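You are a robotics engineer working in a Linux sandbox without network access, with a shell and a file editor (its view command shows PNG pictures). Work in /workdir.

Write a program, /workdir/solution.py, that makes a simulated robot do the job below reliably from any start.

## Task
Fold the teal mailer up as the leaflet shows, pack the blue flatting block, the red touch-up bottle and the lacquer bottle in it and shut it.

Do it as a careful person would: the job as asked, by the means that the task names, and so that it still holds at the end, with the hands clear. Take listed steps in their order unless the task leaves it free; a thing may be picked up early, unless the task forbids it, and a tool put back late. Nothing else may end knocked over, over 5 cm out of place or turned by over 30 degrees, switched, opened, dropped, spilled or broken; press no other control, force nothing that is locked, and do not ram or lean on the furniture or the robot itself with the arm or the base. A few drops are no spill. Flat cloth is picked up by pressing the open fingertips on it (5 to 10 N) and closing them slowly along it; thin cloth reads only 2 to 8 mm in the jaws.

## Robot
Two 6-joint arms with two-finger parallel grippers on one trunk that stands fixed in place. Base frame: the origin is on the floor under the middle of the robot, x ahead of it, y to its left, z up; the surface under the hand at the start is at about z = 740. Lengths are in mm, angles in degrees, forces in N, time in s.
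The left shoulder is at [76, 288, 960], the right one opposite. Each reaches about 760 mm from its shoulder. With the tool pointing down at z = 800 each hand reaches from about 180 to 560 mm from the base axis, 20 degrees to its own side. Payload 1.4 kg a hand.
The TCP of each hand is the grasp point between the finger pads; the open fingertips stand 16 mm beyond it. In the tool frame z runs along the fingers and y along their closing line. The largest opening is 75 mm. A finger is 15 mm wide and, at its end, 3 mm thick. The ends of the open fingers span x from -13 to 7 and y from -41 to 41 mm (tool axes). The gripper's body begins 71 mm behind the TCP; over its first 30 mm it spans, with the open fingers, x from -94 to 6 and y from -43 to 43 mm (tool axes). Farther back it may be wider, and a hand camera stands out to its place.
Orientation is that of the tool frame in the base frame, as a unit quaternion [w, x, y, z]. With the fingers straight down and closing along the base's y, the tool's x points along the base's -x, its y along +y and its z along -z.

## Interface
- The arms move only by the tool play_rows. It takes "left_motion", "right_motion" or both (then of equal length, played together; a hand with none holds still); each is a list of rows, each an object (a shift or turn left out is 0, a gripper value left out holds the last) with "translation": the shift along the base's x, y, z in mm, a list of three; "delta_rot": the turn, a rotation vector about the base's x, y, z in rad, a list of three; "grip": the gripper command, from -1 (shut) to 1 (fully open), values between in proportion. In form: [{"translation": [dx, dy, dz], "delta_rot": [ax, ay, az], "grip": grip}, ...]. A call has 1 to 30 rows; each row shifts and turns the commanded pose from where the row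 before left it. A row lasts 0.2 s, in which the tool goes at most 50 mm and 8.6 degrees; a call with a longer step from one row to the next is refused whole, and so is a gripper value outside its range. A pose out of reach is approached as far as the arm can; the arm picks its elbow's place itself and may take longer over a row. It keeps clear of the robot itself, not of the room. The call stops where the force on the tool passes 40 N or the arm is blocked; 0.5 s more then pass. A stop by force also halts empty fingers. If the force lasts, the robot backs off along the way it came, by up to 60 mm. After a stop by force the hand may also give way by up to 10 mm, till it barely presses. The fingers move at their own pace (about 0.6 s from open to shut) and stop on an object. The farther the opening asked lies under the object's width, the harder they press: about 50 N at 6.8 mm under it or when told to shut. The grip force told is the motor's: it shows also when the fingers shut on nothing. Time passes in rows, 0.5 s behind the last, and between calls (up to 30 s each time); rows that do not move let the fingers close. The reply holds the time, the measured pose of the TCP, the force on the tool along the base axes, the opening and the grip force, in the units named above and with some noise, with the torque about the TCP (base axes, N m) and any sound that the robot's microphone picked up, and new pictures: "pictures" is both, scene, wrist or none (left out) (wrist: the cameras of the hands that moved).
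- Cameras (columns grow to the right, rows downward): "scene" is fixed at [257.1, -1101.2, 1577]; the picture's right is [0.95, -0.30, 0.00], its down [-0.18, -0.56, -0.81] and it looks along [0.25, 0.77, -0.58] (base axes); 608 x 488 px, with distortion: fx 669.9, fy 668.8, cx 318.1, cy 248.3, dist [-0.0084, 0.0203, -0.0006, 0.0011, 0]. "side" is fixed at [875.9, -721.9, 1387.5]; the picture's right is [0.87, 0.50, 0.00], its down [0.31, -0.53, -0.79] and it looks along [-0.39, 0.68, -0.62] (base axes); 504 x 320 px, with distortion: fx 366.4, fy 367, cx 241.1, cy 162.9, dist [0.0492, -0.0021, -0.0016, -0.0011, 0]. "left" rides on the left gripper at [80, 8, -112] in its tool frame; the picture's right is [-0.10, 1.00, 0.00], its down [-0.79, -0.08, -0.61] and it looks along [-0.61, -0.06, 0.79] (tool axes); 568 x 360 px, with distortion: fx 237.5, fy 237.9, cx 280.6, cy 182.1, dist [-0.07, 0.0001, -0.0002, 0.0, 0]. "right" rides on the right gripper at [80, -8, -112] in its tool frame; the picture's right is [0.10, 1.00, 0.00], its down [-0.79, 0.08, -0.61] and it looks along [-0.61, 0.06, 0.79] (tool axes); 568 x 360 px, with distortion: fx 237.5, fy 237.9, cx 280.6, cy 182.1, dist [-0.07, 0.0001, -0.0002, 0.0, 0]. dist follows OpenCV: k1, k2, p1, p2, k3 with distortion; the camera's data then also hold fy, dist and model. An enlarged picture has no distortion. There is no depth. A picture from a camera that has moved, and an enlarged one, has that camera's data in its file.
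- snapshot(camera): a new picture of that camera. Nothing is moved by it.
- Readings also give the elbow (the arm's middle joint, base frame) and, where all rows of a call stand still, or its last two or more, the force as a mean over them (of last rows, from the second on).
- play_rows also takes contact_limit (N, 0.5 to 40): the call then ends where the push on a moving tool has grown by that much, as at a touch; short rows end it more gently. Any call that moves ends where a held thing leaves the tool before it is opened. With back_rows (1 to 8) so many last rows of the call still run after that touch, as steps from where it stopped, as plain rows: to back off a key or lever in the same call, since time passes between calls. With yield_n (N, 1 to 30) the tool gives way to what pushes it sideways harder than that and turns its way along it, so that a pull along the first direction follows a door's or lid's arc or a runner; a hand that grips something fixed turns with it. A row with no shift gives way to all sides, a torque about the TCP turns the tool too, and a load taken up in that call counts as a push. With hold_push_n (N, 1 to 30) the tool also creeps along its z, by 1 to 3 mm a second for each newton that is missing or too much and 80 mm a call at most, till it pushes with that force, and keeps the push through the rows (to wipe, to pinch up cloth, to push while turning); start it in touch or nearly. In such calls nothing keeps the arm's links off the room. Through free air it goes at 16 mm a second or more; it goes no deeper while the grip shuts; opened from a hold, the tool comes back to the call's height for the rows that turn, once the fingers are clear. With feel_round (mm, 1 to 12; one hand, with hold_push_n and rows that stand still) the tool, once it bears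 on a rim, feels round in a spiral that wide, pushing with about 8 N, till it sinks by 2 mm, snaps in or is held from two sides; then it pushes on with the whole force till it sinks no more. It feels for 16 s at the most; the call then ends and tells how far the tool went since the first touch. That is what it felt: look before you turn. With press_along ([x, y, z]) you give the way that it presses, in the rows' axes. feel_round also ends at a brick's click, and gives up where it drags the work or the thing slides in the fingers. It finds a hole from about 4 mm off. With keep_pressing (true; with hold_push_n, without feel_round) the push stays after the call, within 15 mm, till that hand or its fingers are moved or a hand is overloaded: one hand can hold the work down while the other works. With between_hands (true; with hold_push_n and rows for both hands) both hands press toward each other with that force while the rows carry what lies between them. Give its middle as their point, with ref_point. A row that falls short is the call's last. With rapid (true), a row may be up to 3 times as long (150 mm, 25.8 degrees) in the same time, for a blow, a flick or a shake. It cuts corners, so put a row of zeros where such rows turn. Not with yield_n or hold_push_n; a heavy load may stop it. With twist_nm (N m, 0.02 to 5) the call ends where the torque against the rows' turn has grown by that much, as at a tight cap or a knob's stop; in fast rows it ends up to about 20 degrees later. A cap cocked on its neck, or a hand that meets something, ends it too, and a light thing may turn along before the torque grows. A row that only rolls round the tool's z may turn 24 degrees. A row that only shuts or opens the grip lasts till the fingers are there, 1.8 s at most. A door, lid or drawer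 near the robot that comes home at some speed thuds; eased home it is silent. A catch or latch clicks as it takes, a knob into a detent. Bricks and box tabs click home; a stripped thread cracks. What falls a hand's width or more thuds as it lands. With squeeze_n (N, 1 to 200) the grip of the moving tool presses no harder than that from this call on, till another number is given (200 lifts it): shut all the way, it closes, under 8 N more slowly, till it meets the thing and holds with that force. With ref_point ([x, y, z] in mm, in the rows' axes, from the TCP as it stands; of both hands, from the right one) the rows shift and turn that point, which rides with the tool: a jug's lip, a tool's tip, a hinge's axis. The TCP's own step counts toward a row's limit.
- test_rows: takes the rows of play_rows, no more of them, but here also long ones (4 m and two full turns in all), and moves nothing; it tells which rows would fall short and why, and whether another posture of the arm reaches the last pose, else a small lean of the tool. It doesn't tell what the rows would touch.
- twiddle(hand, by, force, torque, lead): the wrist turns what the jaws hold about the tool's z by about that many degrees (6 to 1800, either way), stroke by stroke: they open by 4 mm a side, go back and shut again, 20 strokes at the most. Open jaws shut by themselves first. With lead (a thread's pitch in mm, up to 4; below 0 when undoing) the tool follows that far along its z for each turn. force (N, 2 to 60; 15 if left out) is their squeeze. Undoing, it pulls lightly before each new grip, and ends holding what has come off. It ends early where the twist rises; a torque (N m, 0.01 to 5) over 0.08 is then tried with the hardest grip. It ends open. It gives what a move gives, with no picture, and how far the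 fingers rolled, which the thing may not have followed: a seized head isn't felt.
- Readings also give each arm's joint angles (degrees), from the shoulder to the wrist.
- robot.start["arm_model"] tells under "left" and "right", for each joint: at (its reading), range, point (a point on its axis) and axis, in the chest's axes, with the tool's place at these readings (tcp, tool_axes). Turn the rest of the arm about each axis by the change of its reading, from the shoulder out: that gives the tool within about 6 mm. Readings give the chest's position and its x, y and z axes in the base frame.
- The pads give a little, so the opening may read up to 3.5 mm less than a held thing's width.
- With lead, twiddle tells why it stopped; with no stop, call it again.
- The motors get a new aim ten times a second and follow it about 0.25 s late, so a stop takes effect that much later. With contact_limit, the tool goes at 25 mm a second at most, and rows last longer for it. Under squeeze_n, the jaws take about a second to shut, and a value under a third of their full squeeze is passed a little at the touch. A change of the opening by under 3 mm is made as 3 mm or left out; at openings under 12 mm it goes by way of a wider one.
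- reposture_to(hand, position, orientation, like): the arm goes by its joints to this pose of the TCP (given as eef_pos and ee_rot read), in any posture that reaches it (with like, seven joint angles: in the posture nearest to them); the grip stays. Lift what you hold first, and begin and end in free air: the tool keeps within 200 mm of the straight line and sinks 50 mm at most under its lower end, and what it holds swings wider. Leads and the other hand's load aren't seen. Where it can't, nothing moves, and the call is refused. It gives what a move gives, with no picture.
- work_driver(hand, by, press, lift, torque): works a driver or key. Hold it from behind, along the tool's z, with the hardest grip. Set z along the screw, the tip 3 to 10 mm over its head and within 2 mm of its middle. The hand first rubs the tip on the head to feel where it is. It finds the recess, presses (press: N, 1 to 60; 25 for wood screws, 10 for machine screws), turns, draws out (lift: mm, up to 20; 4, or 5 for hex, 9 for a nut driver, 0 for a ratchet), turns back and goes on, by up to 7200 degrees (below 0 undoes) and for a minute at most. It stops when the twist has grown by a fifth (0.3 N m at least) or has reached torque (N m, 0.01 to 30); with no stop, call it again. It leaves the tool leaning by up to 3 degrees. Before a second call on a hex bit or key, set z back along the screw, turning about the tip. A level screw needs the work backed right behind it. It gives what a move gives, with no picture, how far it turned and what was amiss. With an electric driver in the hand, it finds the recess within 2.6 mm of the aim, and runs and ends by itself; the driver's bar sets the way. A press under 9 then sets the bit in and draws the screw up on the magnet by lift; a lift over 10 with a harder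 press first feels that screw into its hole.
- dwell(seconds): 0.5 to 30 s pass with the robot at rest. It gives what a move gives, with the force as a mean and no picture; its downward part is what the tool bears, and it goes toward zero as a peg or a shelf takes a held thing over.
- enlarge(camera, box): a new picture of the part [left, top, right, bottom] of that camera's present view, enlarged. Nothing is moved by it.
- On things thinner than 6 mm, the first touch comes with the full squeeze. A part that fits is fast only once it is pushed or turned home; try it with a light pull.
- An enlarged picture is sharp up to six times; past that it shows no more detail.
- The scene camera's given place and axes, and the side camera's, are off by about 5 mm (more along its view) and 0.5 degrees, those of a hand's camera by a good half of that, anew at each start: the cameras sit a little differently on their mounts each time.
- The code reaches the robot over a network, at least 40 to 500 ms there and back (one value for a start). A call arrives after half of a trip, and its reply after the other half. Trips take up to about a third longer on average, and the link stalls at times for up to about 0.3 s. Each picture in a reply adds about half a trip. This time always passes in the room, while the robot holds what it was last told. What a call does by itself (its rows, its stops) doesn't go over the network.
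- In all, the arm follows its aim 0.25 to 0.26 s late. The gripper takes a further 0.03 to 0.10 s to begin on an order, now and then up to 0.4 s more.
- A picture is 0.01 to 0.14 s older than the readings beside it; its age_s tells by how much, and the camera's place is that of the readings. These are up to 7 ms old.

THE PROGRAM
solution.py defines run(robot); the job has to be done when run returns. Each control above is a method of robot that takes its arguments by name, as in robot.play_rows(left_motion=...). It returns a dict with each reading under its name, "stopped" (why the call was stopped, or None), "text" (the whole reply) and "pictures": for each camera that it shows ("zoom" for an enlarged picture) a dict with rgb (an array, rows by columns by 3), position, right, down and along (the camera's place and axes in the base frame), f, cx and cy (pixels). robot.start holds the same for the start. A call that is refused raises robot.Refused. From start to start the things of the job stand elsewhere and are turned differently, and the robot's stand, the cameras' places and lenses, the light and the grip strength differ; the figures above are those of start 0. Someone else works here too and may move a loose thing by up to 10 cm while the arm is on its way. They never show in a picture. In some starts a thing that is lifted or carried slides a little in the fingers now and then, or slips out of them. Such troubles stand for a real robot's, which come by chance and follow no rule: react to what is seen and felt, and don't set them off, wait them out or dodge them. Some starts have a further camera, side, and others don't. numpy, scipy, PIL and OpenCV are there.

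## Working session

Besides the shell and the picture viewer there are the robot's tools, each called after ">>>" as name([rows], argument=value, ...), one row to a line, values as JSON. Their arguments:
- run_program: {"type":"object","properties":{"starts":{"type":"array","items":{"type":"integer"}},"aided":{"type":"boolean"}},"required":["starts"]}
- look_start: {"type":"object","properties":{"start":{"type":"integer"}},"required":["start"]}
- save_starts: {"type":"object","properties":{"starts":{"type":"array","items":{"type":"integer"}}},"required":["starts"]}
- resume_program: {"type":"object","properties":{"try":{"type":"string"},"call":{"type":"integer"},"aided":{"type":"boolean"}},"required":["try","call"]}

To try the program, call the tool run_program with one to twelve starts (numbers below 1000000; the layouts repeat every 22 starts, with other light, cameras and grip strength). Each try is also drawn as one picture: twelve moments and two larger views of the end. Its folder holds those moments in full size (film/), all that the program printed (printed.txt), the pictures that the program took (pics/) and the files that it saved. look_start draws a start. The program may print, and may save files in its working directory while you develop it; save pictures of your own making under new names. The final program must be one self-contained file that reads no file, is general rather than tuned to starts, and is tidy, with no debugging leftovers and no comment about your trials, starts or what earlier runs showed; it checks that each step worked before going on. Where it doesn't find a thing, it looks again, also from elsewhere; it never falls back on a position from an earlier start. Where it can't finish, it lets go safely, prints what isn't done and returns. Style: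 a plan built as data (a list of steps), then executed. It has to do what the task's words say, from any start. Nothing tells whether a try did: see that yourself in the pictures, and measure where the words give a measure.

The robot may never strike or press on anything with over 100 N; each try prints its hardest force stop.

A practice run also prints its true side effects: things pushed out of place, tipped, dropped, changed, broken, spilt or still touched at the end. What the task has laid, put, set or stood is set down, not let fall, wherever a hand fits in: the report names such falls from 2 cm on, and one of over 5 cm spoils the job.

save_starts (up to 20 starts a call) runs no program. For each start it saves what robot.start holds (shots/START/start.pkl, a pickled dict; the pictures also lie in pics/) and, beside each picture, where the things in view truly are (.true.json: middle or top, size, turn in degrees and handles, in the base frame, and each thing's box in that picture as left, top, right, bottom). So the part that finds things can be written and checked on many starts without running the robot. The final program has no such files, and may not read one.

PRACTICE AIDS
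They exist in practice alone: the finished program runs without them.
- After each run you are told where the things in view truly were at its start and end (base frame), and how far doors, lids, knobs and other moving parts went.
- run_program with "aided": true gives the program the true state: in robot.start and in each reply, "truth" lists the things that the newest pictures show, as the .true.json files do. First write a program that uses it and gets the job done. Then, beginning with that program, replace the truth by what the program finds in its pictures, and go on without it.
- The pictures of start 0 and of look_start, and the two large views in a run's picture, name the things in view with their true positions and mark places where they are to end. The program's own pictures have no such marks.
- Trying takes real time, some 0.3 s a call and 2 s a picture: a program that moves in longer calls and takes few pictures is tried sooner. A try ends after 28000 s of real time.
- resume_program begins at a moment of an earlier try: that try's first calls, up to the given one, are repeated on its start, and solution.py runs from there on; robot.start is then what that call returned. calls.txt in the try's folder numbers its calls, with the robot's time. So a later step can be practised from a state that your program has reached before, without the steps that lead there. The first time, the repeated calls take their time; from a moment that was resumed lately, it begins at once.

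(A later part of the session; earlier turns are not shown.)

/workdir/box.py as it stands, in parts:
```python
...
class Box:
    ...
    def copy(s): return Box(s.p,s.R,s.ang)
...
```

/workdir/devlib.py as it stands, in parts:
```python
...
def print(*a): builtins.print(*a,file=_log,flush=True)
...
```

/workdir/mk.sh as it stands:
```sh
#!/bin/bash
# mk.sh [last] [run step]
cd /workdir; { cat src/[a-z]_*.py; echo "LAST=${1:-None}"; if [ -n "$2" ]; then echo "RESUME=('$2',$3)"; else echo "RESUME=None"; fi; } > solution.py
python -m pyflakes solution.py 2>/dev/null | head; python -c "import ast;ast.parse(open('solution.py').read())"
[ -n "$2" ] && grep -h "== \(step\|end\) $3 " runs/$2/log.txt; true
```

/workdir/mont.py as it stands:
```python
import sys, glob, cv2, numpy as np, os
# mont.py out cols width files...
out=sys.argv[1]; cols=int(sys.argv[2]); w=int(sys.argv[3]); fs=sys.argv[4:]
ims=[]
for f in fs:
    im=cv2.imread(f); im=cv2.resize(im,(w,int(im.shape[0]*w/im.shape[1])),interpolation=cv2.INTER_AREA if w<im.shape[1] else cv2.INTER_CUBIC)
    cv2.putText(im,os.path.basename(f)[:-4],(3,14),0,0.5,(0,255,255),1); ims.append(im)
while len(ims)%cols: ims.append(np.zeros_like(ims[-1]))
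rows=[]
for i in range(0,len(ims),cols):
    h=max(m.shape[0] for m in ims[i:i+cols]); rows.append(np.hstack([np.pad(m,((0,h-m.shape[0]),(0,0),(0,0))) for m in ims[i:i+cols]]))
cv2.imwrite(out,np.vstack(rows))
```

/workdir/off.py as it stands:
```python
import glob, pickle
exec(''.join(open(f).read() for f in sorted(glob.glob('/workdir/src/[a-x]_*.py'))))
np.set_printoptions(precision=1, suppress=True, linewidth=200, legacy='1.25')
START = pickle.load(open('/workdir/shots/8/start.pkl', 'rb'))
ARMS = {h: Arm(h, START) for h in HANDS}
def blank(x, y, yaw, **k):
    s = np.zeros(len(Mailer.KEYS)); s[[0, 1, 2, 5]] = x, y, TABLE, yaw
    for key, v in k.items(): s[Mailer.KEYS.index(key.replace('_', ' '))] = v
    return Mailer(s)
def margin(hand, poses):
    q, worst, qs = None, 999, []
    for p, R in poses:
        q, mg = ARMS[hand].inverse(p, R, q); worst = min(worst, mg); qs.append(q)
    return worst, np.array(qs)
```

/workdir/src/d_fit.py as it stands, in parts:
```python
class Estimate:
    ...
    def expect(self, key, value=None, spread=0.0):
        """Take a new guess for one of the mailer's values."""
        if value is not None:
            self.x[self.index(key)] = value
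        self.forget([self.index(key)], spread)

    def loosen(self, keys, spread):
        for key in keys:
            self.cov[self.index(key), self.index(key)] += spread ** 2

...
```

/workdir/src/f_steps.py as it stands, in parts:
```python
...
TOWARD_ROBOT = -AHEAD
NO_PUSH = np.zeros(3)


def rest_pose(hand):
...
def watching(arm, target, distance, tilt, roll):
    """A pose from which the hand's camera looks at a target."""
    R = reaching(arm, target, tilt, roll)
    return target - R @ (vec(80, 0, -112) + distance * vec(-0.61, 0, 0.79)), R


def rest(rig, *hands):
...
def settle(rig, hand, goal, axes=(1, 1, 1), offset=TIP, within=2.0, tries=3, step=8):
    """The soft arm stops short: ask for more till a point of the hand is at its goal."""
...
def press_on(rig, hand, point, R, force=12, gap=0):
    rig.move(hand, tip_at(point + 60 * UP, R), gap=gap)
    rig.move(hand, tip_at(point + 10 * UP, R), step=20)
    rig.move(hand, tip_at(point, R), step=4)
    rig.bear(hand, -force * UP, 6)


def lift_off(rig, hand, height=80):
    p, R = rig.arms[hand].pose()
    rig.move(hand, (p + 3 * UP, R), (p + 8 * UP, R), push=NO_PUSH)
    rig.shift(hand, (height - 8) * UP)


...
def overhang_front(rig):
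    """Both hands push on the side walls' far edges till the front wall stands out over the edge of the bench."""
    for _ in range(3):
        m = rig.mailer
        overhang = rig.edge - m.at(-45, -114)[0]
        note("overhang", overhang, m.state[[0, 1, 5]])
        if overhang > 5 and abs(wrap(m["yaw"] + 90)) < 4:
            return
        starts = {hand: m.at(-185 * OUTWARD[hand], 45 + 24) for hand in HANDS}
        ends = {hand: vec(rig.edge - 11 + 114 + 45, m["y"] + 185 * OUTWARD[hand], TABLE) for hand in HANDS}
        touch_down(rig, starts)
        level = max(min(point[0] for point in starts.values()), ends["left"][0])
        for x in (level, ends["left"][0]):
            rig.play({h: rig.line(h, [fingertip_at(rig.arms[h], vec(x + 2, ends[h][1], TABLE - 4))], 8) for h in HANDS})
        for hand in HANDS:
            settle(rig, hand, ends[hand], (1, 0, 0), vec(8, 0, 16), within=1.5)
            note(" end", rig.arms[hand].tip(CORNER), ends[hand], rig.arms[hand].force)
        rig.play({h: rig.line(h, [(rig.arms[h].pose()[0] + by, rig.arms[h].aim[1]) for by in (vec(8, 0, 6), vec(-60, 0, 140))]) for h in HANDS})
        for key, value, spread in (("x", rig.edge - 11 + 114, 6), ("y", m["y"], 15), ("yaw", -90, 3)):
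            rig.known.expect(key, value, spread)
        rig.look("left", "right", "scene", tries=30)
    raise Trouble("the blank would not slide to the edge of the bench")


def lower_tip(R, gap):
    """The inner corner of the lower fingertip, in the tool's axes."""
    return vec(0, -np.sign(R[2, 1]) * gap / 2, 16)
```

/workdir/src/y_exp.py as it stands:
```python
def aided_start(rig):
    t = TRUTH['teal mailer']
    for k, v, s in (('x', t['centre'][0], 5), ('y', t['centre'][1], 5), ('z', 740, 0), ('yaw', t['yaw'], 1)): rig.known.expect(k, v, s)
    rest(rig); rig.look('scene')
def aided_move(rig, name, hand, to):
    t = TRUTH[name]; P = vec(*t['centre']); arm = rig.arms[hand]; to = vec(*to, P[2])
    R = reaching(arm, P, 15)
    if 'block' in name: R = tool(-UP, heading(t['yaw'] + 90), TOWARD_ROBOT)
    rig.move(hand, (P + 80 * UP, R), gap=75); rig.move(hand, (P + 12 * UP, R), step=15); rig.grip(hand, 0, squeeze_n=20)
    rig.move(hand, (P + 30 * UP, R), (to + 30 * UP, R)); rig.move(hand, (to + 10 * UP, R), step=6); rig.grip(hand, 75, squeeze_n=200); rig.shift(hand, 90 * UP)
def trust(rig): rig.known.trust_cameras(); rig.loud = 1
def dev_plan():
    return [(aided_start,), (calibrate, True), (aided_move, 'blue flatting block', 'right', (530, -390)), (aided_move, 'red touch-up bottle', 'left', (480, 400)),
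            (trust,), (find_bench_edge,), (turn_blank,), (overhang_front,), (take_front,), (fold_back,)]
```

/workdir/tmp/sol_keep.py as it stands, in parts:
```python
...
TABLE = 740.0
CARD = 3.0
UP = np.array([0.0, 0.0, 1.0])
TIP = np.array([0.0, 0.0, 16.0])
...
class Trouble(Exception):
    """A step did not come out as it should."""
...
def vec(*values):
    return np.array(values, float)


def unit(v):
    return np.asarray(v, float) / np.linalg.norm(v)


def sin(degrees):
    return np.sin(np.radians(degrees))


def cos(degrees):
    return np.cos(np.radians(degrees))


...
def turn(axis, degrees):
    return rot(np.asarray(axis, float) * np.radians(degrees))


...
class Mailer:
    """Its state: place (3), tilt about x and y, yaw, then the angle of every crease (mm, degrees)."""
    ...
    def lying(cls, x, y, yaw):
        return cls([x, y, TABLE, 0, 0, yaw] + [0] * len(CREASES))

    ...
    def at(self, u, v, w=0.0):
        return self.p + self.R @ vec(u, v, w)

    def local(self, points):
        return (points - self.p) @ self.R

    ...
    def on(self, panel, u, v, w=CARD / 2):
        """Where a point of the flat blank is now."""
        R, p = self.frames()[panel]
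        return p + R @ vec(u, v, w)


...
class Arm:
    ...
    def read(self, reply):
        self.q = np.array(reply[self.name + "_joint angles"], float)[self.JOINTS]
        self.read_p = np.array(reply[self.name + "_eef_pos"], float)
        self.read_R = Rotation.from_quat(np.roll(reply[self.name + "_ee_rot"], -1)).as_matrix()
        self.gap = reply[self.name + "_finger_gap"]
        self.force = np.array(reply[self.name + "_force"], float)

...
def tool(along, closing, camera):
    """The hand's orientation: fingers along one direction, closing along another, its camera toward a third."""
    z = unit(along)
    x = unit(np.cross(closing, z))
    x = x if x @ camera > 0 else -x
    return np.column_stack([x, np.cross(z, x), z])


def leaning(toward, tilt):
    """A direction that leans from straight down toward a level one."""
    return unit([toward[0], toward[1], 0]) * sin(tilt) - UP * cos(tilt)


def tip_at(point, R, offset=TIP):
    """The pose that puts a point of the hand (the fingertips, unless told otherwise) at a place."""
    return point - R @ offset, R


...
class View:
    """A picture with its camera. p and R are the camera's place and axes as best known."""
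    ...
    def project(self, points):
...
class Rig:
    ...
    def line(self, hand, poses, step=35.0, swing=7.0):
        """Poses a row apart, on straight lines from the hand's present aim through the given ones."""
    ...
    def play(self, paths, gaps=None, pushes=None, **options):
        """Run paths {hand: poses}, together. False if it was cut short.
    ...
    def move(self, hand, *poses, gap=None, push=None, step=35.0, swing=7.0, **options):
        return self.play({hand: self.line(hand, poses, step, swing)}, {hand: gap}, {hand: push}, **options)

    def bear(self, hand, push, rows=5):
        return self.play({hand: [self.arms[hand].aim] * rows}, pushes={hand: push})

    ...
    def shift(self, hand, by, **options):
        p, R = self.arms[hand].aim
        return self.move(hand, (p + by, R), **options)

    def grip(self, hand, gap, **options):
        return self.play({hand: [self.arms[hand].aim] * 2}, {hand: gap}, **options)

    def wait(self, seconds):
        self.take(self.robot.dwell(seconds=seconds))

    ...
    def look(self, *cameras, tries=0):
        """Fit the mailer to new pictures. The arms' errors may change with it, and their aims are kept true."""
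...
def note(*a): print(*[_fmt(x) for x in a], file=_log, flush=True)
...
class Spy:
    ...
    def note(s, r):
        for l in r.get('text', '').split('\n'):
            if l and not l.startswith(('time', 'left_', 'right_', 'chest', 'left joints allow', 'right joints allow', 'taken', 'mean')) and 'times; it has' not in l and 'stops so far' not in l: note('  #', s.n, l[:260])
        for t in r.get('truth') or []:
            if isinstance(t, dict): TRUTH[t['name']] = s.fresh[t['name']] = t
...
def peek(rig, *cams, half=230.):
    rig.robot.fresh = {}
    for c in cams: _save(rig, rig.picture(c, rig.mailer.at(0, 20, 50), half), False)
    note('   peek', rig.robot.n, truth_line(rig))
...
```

```bash
cd /workdir; cat > tmp/t.py <<'E'
exec(open('/workdir/off.py').read())
ims=[]
for s in (18,19,41,40):
    st=pickle.load(open(f'/workdir/shots/{s}/start.pkl','rb'))
    for c in ('scene','side'):
        v=View(c,st['pictures'][c]); im=cv2.resize((255*(np.asarray(st['pictures'][c]['rgb'])/255.)**0.6).astype(np.uint8)[...,::-1].copy(),None,fx=1.5,fy=1.5)
        for (x,z),col in (((150,880),(0,0,255)),((150,830),(0,255,255)),((150,790),(0,255,0)),((200,740),(255,0,0))):
            P=v.project(np.array([[x,y,z] for y in range(-430,431,20)]))*1.5
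            for p in P: cv2.circle(im,(int(p[0]),int(p[1])),2,col,-1)
        cv2.imwrite(f'/workdir/tmp/s{s}{c}.jpg',im)
E
python tmp/t.py; cd tmp; python ../mont.py m.jpg 4 480 s18scene.jpg s19scene.jpg s41scene.jpg s40scene.jpg s18side.jpg s19side.jpg s41side.jpg s40side.jpg
```

```text
(no output)
```

View /workdir/tmp/m.jpg

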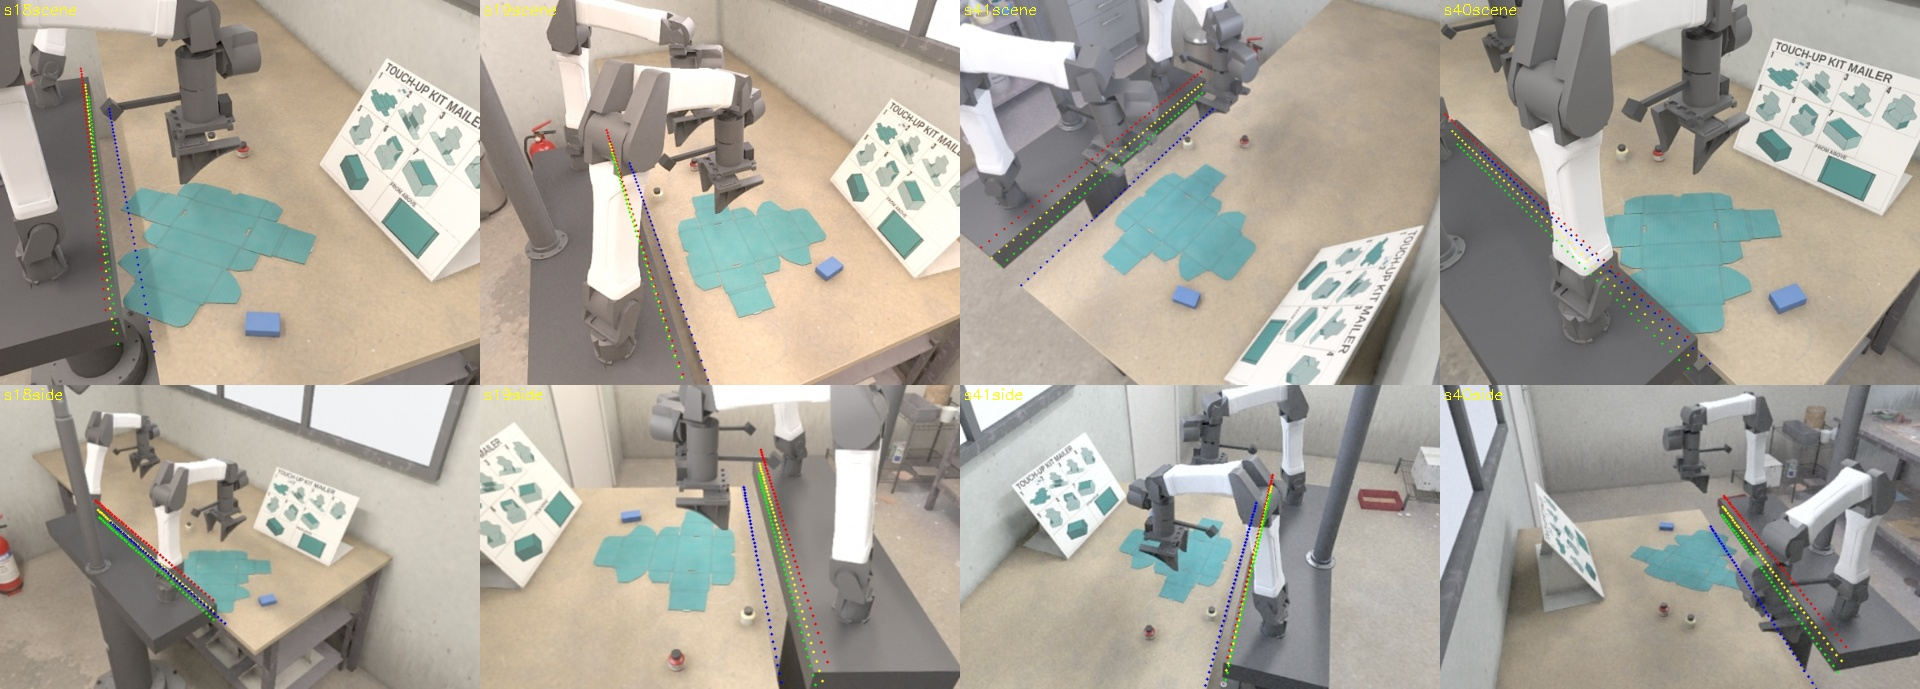

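```bash
cd /workdir
cp src/g_walls.py tmp/g_walls_hook.py
cat > tmp/t.py <<'E'
exec(open('/workdir/off.py').read())
for s,c,box in ((41,'scene',(60,130,330,400)),(18,'scene',(60,230,330,488)),(17,'scene',(60,230,330,488)),(19,'side',(250,100,504,320))):
    st=pickle.load(open(f'/workdir/shots/{s}/start.pkl','rb'))
    v=View(c,st['pictures'][c]); im=cv2.resize((255*(np.asarray(st['pictures'][c]['rgb'])/255.)**0.55).astype(np.uint8)[...,::-1].copy(),None,fx=2,fy=2)
    for (x,z,ys),col in (((100,740,range(-100,101,20)),(0,0,255)),((130,740,range(-100,101,20)),(0,255,255)),((160,740,range(-560,300,20)),(0,255,0)),((200,740,range(-560,300,20)),(255,0,0))):
        for p in v.project(np.array([[x,y,z] for y in ys]))*2: cv2.circle(im,(int(p[0]),int(p[1])),2,col,-1)
    cv2.imwrite(f'/workdir/tmp/s{s}.jpg',im[2*box[1]:2*box[3],2*box[0]:2*box[2]])
E
python tmp/t.py; cd tmp; python ../mont.py m.jpg 4 480 s41.jpg s18.jpg s17.jpg s19.jpg
```

```text
(no output)
```

View /workdir/tmp/m.jpg

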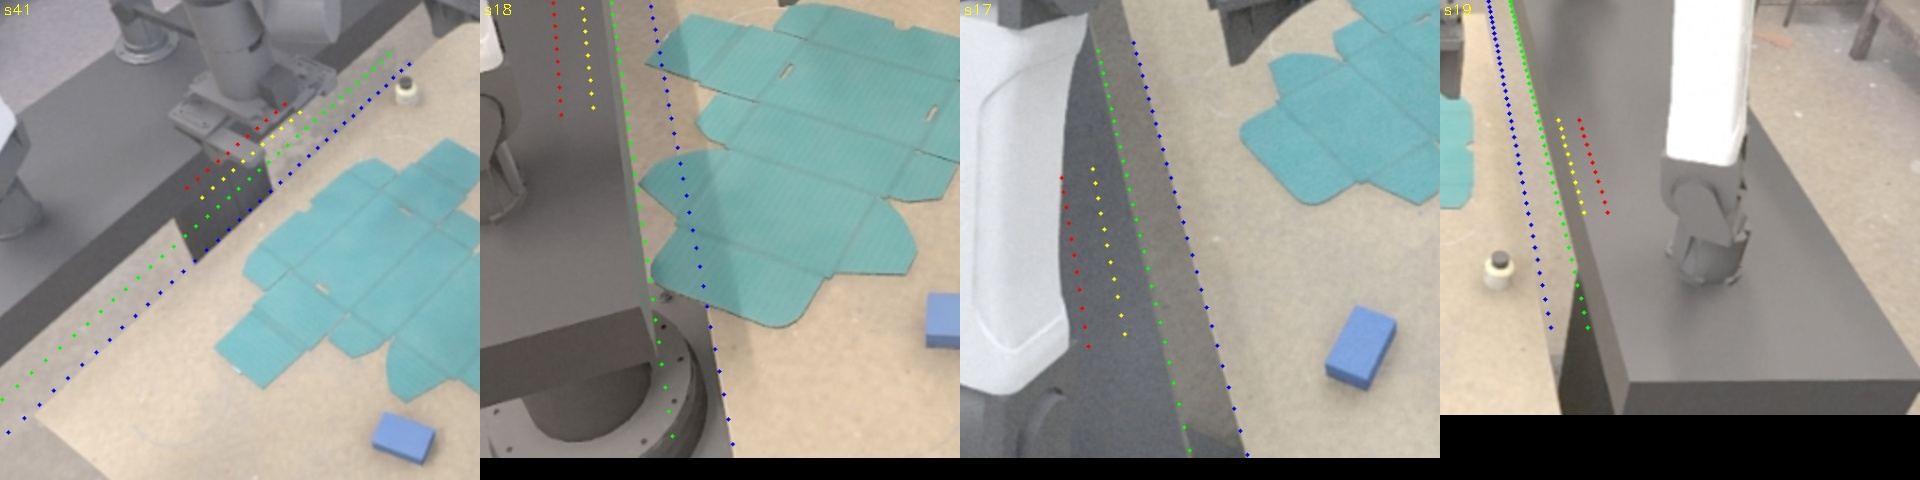

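```bash
cd /workdir; cat > tmp/t.py <<'E'
exec(open('/workdir/off.py').read())
def swing(m,u,h,phi,om,lean):
    d=lambda t:-m.v*cos(t)+UP*sin(t)
    return tip_at(m.at(u,49,1.5)+98*d(phi)+h*d(om), tool(-d(om)*cos(lean)+m.u*sin(lean),np.cross(d(om),m.u),-m.u))
for lean in (30,42):
  for cx,cy,yaw in ((325,0,-90),(325,50,-90),(325,0,-80),(325,50,-80),(350,0,-80),(350,50,-80),(325,0,-70),(350,40,-70)):
    m=blank(cx,cy,yaw); out=[]
    for top in (100,110,120,130,140):
        w,qs=margin('left',[swing(m,-50,25,phi,om,lean) for phi,om in ((18,45),(60,65),(90,85),(115,(85+top)/2),(142,top))])
        out.append('%d:%d'%(top,w))
    o2=[int(margin('right',[tip_at(m.at(55,170,3),tool(leaning(-m.u,35),m.v,-m.u))])[0])]
    print(lean,cx,cy,yaw,out,'holder',o2)
for cx in (280,330,420,450):
    m=blank(cx,0,-90)
    print('chain',cx,[ (int(margin('right',[tip_at(m.at(197,10,20),turn(m.u,-pitch)@tool(leaning(-m.u,62),UP,c*m.v))])[0])) for c in (1,-1) for pitch in (-10,20)],
      'front', [int(margin('left',[swing(m,-50,25,18,35,lean)])[0]) for lean in (0,30,42)])
E
python tmp/t.py
```

```text
30 325 0 -90 ['100:11', '110:8', '120:-90', '130:-90', '140:-90'] holder [11]
30 325 50 -90 ['100:0', '110:0', '120:-90', '130:-90', '140:-90'] holder [4]
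30 325 0 -80 ['100:19', '110:19', '120:5', '130:-90', '140:-90'] holder [20]
30 325 50 -80 ['100:8', '110:8', '120:3', '130:-90', '140:-90'] holder [13]
30 350 0 -80 ['100:20', '110:17', '120:-90', '130:-90', '140:-90'] holder [21]
30 350 50 -80 ['100:9', '110:9', '120:-90', '130:-90', '140:-90'] holder [14]
30 325 0 -70 ['100:29', '110:29', '120:23', '130:6', '140:-90'] holder [27]
30 350 40 -70 ['100:20', '110:20', '120:14', '130:-10', '140:-90'] holder [-90]
42 325 0 -90 ['100:-145', '110:-145', '120:-145', '130:-145', '140:-145'] holder [11]
42 325 50 -90 ['100:-181', '110:-181', '120:-181', '130:-181', '140:-181'] holder [4]
42 325 0 -80 ['100:-140', '110:-140', '120:-140', '130:-140', '140:-140'] holder [20]
42 325 50 -80 ['100:-151', '110:-151', '120:-151', '130:-151', '140:-151'] holder [13]
42 350 0 -80 ['100:10', '110:10', '120:10', '130:-90', '140:-90'] holder [21]
42 350 50 -80 ['100:0', '110:0', '120:0', '130:-90', '140:-90'] holder [14]
42 325 0 -70 ['100:17', '110:17', '120:17', '130:17', '140:8'] holder [27]
42 350 40 -70 ['100:9', '110:9', '120:9', '130:9', '140:-12'] holder [-90]
chain 280 [-23, -37, 26, 31] front [33, 9, -148]
chain 330 [-31, -41, 26, 30] front [34, 9, -145]
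chain 420 [-39, -45, 25, 14] front [40, 18, 2]
chain 450 [-41, -46, 25, 4] front [43, 21, 8]
```

```bash
cd /workdir; python - <<'E'
s=open('src/d_fit.py').read()
s=s.replace('''    def loosen(self''','''    def suppose(self, guesses):
        """guesses {key: (value, spread)}"""
        for key, (value, spread) in guesses.items():
            self.expect(key, value, spread)

    def loosen(self''')
open('src/d_fit.py','w').write(s)
s=open('src/f_steps.py').read()
s=s.replace("overhang > 5 and","abs(overhang - OVERHANG) < 9 and").replace("rig.edge - 11 + 114 + 45","rig.edge - OVERHANG + 4 + 114 + 45").replace("rig.edge - 11 + 114","rig.edge - OVERHANG + 114")
s=s.replace("NO_PUSH = np.zeros(3)\n","NO_PUSH = np.zeros(3)\nOVERHANG = 36\n")
open('src/f_steps.py','w').write(s)
E
cat > src/g_walls.py <<'E'
PINCH_U, PINCH_HEIGHT, PINCH_LEAN = -50, 27, 30


def pinch(rig, hand, closing=(), what="card"):
    """Shut the fingers, on the way through some poses, and check that they hold one thickness of card."""
    arm = rig.arms[hand]
    rig.play({hand: rig.line(hand, closing, 6) + [closing[-1] if closing else arm.aim] * 4}, {hand: 0})
    note("pinch", arm.gap)
    if not 1 < arm.gap < 5:
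        raise Trouble(f"the {hand} hand missed the {what}")


def draw_back(rig, hand, by=60):
    rig.shift(hand, -by * rig.arms[hand].aim[1][:, 2], step=15)


def lift_blank(rig):
    """Pressing on the overhang tips the blank up, so that the right hand gets a finger under the end of a side wall."""
    m, left = rig.mailer, rig.arms["left"]
    spot = m.at(-45, -105, CARD)
    R = tool(leaning(TOWARD_ROBOT, np.clip((228 - spot[0]) / 1.8, 0, 33)), m.v, -m.u)
    side = tool(leaning(-m.u, 62), UP, -m.v)

    def under(u, gap, height=7):
        return tip_at(m.at(u, 12, height), side, lower_tip(side, gap))

    rig.move("right", under(250, 44, 70), under(240, 44, 15), gap=44)
    press_on(rig, "left", vec(rig.edge + 14, spot[1], spot[2]), R, 5)
    level = left.tip()[2]
    rig.move("left", tip_at(vec(rig.edge + 14, spot[1], level + 14), R), tip_at(vec(*spot[:2], level + 14), R), push=NO_PUSH, step=12)
    settle(rig, "left", spot, (1, 1, 0))
    rig.shift("left", -14 * UP, step=4)
    settle(rig, "left", vec(0, 0, level - 0.3 * (rig.edge - left.tip()[0])), (0, 0, 1), within=1.2, tries=5, step=3)
    note("seesaw", level, left.tip(), rig.edge, left.force), peek(rig, "right", "scene")
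    rig.move("right", under(236, 44), step=5)
    settle(rig, "right", m.at(236, 12, 7), offset=lower_tip(side, 44))
    rig.move("right", under(195, 44), step=8)
    peek(rig, "right")
    pinch(rig, "right", [under(195, 3, 10)], "side wall")
    rig.shift("left", -14 * R[:, 2], step=5)
    draw_back(rig, "left", 110)
    peek(rig, "right")
    rest(rig, "left")
    to = Mailer.lying(425, 0, -90)
    pitch = turn(-to.u, 18)
    R = to.R @ m.R.T @ side
    rig.move("right", tip_at(to.at(190, 12, 22), R), tip_at(to.at(190, 12, 40), pitch @ R), step=15, swing=4)
    rig.known.suppose({"x": (425, 8), "y": (0, 8), "z": (TABLE + 22, 8), "tilt x": (0, 4), "tilt y": (18, 4), "yaw": (-90, 4),
                       "back": (8, 4), "lid": (7, 4), "right outer": (8, 6), "right top": (10, 5), "right inner": (10, 5),
                       "left outer": (0, 4), "front": (0, 2)})
    rig.move("left", watching(left, to.at(-20, -40, 30), 300, 20, 60))
    rig.look("left", "scene", tries=40)


def wall_pose(m, crease, wall):
    """The pose that pinches the front wall, given a point on its crease and its angle from the bench."""
    level = unit([*m.v[:2], 0])
    up = unit(np.cross(np.cross(m.u, -level * cos(wall) + UP * sin(wall)), m.u))
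    return tip_at(crease + PINCH_HEIGHT * up, tool(-up * cos(PINCH_LEAN) + m.u * sin(PINCH_LEAN), np.cross(up, m.u), -m.u))


def take_front(rig):
    m = rig.mailer
    tip = m.on("front", PINCH_U, -49 - PINCH_HEIGHT)
    R = wall_pose(m, tip, 38)[1]
    rig.move("left", tip_at(tip - 65 * R[:, 2] + 40 * UP, R), tip_at(tip - 65 * R[:, 2], R), gap=56)
    rig.move("left", tip_at(tip, R), step=12)
    peek(rig, "left")
    pinch(rig, "left", what="front wall")
    rig.grip("right", 40)
    draw_back(rig, "right", 50)
    rig.shift("right", 110 * UP)
    peek(rig, "left", "scene")


def swung(m, floor, wall):
    """The pose that holds the front wall, with the floor raised about the back crease. Both angles from the bench."""
    return wall_pose(m, m.at(PINCH_U, 49 - 98 * cos(floor), CARD / 2 + 98 * sin(floor)), wall)


def fold_back(rig):
    """Crease the back wall: it stays on the bench while the floor is swung over it by the front wall."""
    m = Mailer.lying(342, -5, -77)
    rig.move("left", swung(m, 22, 55), step=15, swing=4)
    press_on(rig, "right", m.at(55, 162, CARD), tool(leaning(-m.u, 35), m.v, -m.u), 14)
    peek(rig, "right")
    for floor, wall in ((40, 58), (65, 72), (90, 88), (115, 103), (141, 116)):
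        along = -m.v * cos(floor) + UP * sin(floor)
        rig.move("left", swung(m, floor, wall), step=9, swing=5, push=3 * np.cross(along, m.u) - 2.5 * along)
        note(floor, m.local(rig.arms["left"].tip()), m.local(rig.arms["left"].aim[0] + rig.arms["left"].aim[1] @ TIP), rig.arms["left"].force, m.local(rig.arms["right"].tip()))
        peek(rig, "right")
    rig.bear("left", 7 * np.cross(along, m.u) - 2.5 * along)
    note("more", m.local(rig.arms["left"].tip())), peek(rig, "right", "scene")
    rig.wait(25)
    rig.move("left", swung(m, 115, 103), swung(m, 85, 85), step=12, push=NO_PUSH)
    lift_off(rig, "right", 30)
    rig.shift("right", 130 * m.u + 100 * UP)
    m = Mailer.lying(max(385, rig.edge + 58), 0, -90)
    rig.move("left", swung(m, 45, 55), swung(m, 15, 50), swung(m, 0, 55), swung(m, 0, 100), step=15)
    peek(rig, "right")
    rig.move("left", swung(m, 0, 52), step=15)
    rig.grip("left", 24)
    draw_back(rig, "left", 70)
    rig.known.suppose({key: (0, 0) for key in Mailer.KEYS})
    rig.known.suppose({"x": (m["x"], 8), "y": (m["y"], 8), "z": (TABLE, 0), "yaw": (-90, 3), "front": (48, 8), "back": (76, 8), "lid": (0, 4)})
    rig.look("left", "right", "scene", tries=40)


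E
sed -i 's/(take_front,), (fold_back,)/(lift_blank,), (take_front,), (fold_back,)/' src/y_exp.py; ./mk.sh 11 033_start8 7
```

```text
== step 7 overhang_front [] call 86
```

>>> resume_program(try="033_start8", call=86, aided=true)

```text
start 8: the program ran to its end; ended at 262 s after 81 calls; force stops 0; side effects: none; picture: runs/042_start8/film.png
truly, at the start (base frame, mm): teal mailer middle [442.0, 18.0, 741.0], turned 162.0 degrees; blue flatting block middle [456.0, -307.0, 750.0], turned -114.0 degrees; teal mailer inside top [440.0, 15.0, 743.0], turned 162.0 degrees; red touch-up bottle middle [403.0, 218.0, 760.0], turned 129.0 degrees; lacquer bottle middle [560.0, 326.0, 760.0], turned -149.0 degrees; teal mailer right lid wing middle [298.0, -103.0, 741.0], turned to 0.0 degrees (shut 90.0, open 0.0); teal mailer right back ear middle [318.0, -25.0, 741.0], turned to 0.0 degrees (shut 90.0, open 0.0); teal mailer right front ear middle [368.0, 127.0, 741.0], turned to -0.0 degrees (shut 90.0, open 0.0); teal mailer lid middle [391.0, -135.0, 741.0], turned to -0.0 degrees (shut 90.0, open 0.0); teal mailer back wall middle [416.0, -59.0, 741.0], turned to -0.0 degrees (shut 90.0, open 0.0); teal mailer tuck flap middle [367.0, -207.0, 741.0], turned to -0.0 degrees (shut 90.0, open 0.0); teal mailer right wall top middle [295.0, 67.0, 741.0], turned to -0.0 degrees (shut 90.0, open 0.0); teal mailer right outer wall middle [329.0, 56.0, 741.0], turned to -0.0 degrees (shut 90.0, open 0.0); teal mailer right inner wall middle [262.0, 78.0, 741.0], turned to -0.0 degrees (shut 90.0, open 0.0); teal mailer front wall middle [467.0, 95.0, 741.0], turned to 0.0 degrees (shut 90.0, open 0.0); teal mailer left lid wing middle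 [484.0, -165.0, 741.0], turned to 0.0 degrees (shut 90.0, open 0.0)
truly, at the end (base frame, mm): teal mailer middle [402.0, 1.0, 741.0], turned -88.0 degrees; blue flatting block middle [541.0, -392.0, 750.0], turned -115.0 degrees; teal mailer inside top [406.0, 1.0, 743.0], turned -88.0 degrees; red touch-up bottle middle [478.0, 411.0, 760.0], turned 129.0 degrees; lacquer bottle middle [560.0, 326.0, 760.0], turned -149.0 degrees; teal mailer left front ear middle [327.0, 102.0, 763.0], turned to 0.3 degrees (shut 90.0, open 0.0); teal mailer right lid wing middle [511.0, -93.0, 838.0], turned to 0.8 degrees (shut 90.0, open 0.0); teal mailer front wall middle [331.0, -2.0, 764.0], turned to 44.8 degrees (shut 90.0, open 0.0); teal mailer left outer wall middle [397.0, 119.0, 742.0], turned to 0.0 degrees (shut 90.0, open 0.0); teal mailer left wall top middle [396.0, 155.0, 742.0], turned to -0.0 degrees (shut 90.0, open 0.0); teal mailer right back ear middle [471.0, -100.0, 768.0], turned to 0.9 degrees (shut 90.0, open 0.0); teal mailer tuck flap middle [545.0, 7.0, 905.0], turned to 1.1 degrees (shut 90.0, open 0.0); teal mailer left inner wall middle [395.0, 190.0, 742.0], turned to 0.0 degrees (shut 90.0, open 0.0); teal mailer lid middle [508.0, 5.0, 839.0], turned to 1.0 degrees (shut 90.0, open 0.0); teal mailer left back ear middle [462.0, 107.0, 768.0], turned to 1.0 degrees (shut 90.0, open 0.0); teal mailer right wall top middle [409.0, -153.0, 742.0], turned to 0.5 degrees (shut 90.0, open 0.0)
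truly, parts that move: teal mailer right lid wing turns from 90 (shut) to 0 (open) degrees: 0 at the start, 0 to 0.8 on the way, 0.8 at the end; teal mailer right back ear turns from 90 (shut) to 0 (open) degrees: 0 at the start, 0 to 0.9 on the way, 0.9 at the end; teal mailer right front ear turns from 90 (shut) to 0 (open) degrees: -0 at the start, -0 to 0.5 on the way, 0.4 at the end; teal mailer lid turns from 90 (shut) to 0 (open) degrees: -0 at the start, -0.1 to 15.3 on the way, 1 at the end; teal mailer back wall turns from 90 (shut) to 0 (open) degrees: -0 at the start, -0.2 to 117.1 on the way, 59.5 at the end; teal mailer tuck flap turns from 90 (shut) to 0 (open) degrees: -0 at the start, -0 to 1.6 on the way, 1.1 at the end; teal mailer right wall top turns from 90 (shut) to 0 (open) degrees: -0 at the start, -0 to 12.3 on the way, 0.5 at the end; teal mailer right outer wall turns from 90 (shut) to 0 (open) degrees: -0 at the start, -14.2 to 11.8 on the way, -1.2 at the end
```

```bash
cd /workdir; ./lg
```

```text
--- 042_start8
== step 7 overhang_front [] call 86
overhang -46.9 [394.2 -33.5 265.7]
end [363.8 151.4 740.6] [364. 151.5 740. ] [-1. 0.5 2.1]
end [ 359.1 -220. 739.8] [ 364. -218.5 740. ] [-1. -1.3 2. ]
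look 101 [0.68 0.66 0.50] [315.5 -35.5 740. -0. -0. -90.7]  | true [327.0, -32.0, 742.0] y-90.0 t0
overhang 34.9 [315.5 -35.5 -90.7]
== step 8 lift_blank [] call 101
seesaw 745.9 [212.1 7.7 737.9] 237.0 [-0.6 0.5 2.4]
peek 113 [321.0, -32.0, 767.0] y-90.0 t18 front=-3
peek 117 [321.0, -32.0, 767.0] y-90.0 t18 front=-3
pinch 2.1
peek 121 [325.0, -35.0, 743.0] y-91.0 t0 front=-5 RI=11 RO=4 RT=11
look 126 [0.59 0.27] [423. -6.7 763.6 0.2 15.1 -91. ] back=8 lid=6 RO=8 RT=10 RI=10 | true [435.0, -3.0, 767.0] y-90.0 t15 front=-4 RI=10 RO=7 RT=10
== step 9 take_front [] call 126
peek 129 [435.0, -3.0, 767.0] y-90.0 t15 front=-4 RI=10 RO=7 RT=10
pinch 2.1
# 133 right hand out of reach, approached as far as the arm can: row 2 (row 2: joint 4 at its end (1 is at the shoulder); short by 10.0 mm and 0.0 degrees)
peek 135 [433.0, -6.0, 761.0] y-91.0 t15 front=21
== step 10 fold_back [] call 135
peek 141 [364.0, -4.0, 766.0] y-77.0 t18 back=9 front=36 lid=8
40 [-49.8 -37. 89.9] [-50. -40.4 87.4] [-3.6 -0.6 -1.5] [ 54.2 135.7 1.9]
peek 143 [370.0, -2.0, 782.0] y-77.0 t28 back=13 front=28 lid=15
65 [-51.6 -4.6 117.4] [-50. -0.8 116. ] [-3.8 -2.9 1.7] [ 54.3 136.1 1.9]
peek 145 [381.0, 2.0, 793.0] y-78.0 t50 back=38 front=22 lid=13
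90 [-50.7 42.9 125.2] [-50. 48.1 126.5] [-4.4 -1.9 1.9] [ 54.5 136.2 1.9]
peek 147 [400.0, 6.0, 791.0] y-78.0 t78 back=76 front=11 lid=2
115 [-48.7 89.3 122.5] [-50. 96.5 116.6] [-3.1 -1.9 4.4] [ 54.4 136.1 1.9]
peek 149 [420.0, 11.0, 790.0] y-78.0 t102 back=101 front=3
141 [-47.2 119.8 111.2] [-50. 137. 87.4] [-2.6 -1.7 9. ] [ 54.5 136.2 1.9]
peek 151 [432.0, 13.0, 786.0] y-78.0 t116 back=116 front=3 RO=-8
more [-47.6 122.1 109.7]
peek 154 [432.0, 13.0, 785.0] y-78.0 t117 back=117 front=3 RO=-14
peek 161 [413.0, -5.0, 745.0] y-89.0 t5 back=59 front=91
look 167 [0.77 0.63 0.22] [391.1 -3.5 740. 0. 0. -88.6] front=44 back=61 | true [402.0, 1.0, 741.0] y-88.0 t0 front=45
== end 11 call 167
```

```bash
cd /workdir; cut -c1-200 runs/021*/log.txt | head -50; grep -n "dwell" -B12 -A6 runs/021*/solution.py | tail -40; cd runs/042_start8;  python ../../mont.py ../../tmp/m.jpg 3 500 v113* v126_left* v135* v149* v153* v154*
```

```text
90 93.6 70.5
55 57.1 98.5
FREE 54.2
90 91.6 103.1
55 57.6 105.2
90 91.9 107.3
55 57.3 109.4
90 91.9 111.5
55 57.3 113.6
90 91.9 115.7
55 57.5 117.8
FREE 54.2
120 119.9 123.2
65 68.3 125.7
FREE 61.4
120 120.5 130.8
70 73.8 158.9
FREE 71.1
138 137.6 164.4
75 78.7 167.2
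FREE 75.7
138 137.8 172.7
80 83.2 201.1
FREE 82.2
  # left hand out of reach, approached as far as the arm can: row 12 (row 12: joint 4 at its end (1 is at the shoulder); short by 4.0 mm and 3.0 degrees)
152 141.3 206.7
85 85.1 215.3
FREE 84.9
152 142.3 221.3
85 85.5 229.9
FREE 85.5
40 51.6 235.0
70 69.0 236.9
FREE 69.3
79-def ang(b,n): return b.truth.get('teal mailer '+n,{}).get('now',-99)
80-def G(gap): return gap/37.5-1
81-def run(robot):
82-    b=Bot(robot); U=-45
83-    yaw=-40; c=np.array([375,20,740])+rz(yaw)@[0,49,0]; M=lambda u,v,w=0: c+rz(yaw)@np.array([u,v,w],float)
84-    def held(ph,r=43,dz=-3):
85-        t=np.radians(ph); R=rz(yaw)@rx(90-ph)@DOWN; return (tcp(M(U,-49-r*np.cos(t),r*np.sin(t)+dz),R),R)
86-    def arc(a0,a1,r=54):
87-        b.play({'left':[held(x,r) for x in np.linspace(a0,a1,2+int(abs(a1-a0)/7))]}); print(a1,ang(b,'front wall'),b.last['time'])
88-    b.go('left',*held(50,54)); b.go('left',grip=-1); a=50
89-    def free(back):
90-        b.go('left',grip=G(60)); print('FREE',ang(b,'front wall')); b.go('left',grip=-1)
91:    arc(50,90); b.note(robot.dwell(seconds=25)); arc(90,55); free(55)
92-    for i in range(4): arc(55,90); arc(90,55)
93-    free(55)
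94-    arc(55,120); arc(120,65); free(65)
95:    arc(65,120); b.note(robot.dwell(seconds=25)); arc(120,70); free(70)
96-    arc(70,138); arc(138,75); free(75)
97:    arc(75,138); b.note(robot.dwell(seconds=25)); arc(138,80); free(80)
98-    for i in range(2):
99:        arc(80,152); b.note(robot.dwell(seconds=5)); arc(152,85); free(85)
100-    arc(85,40); arc(40,70); free(70)
```

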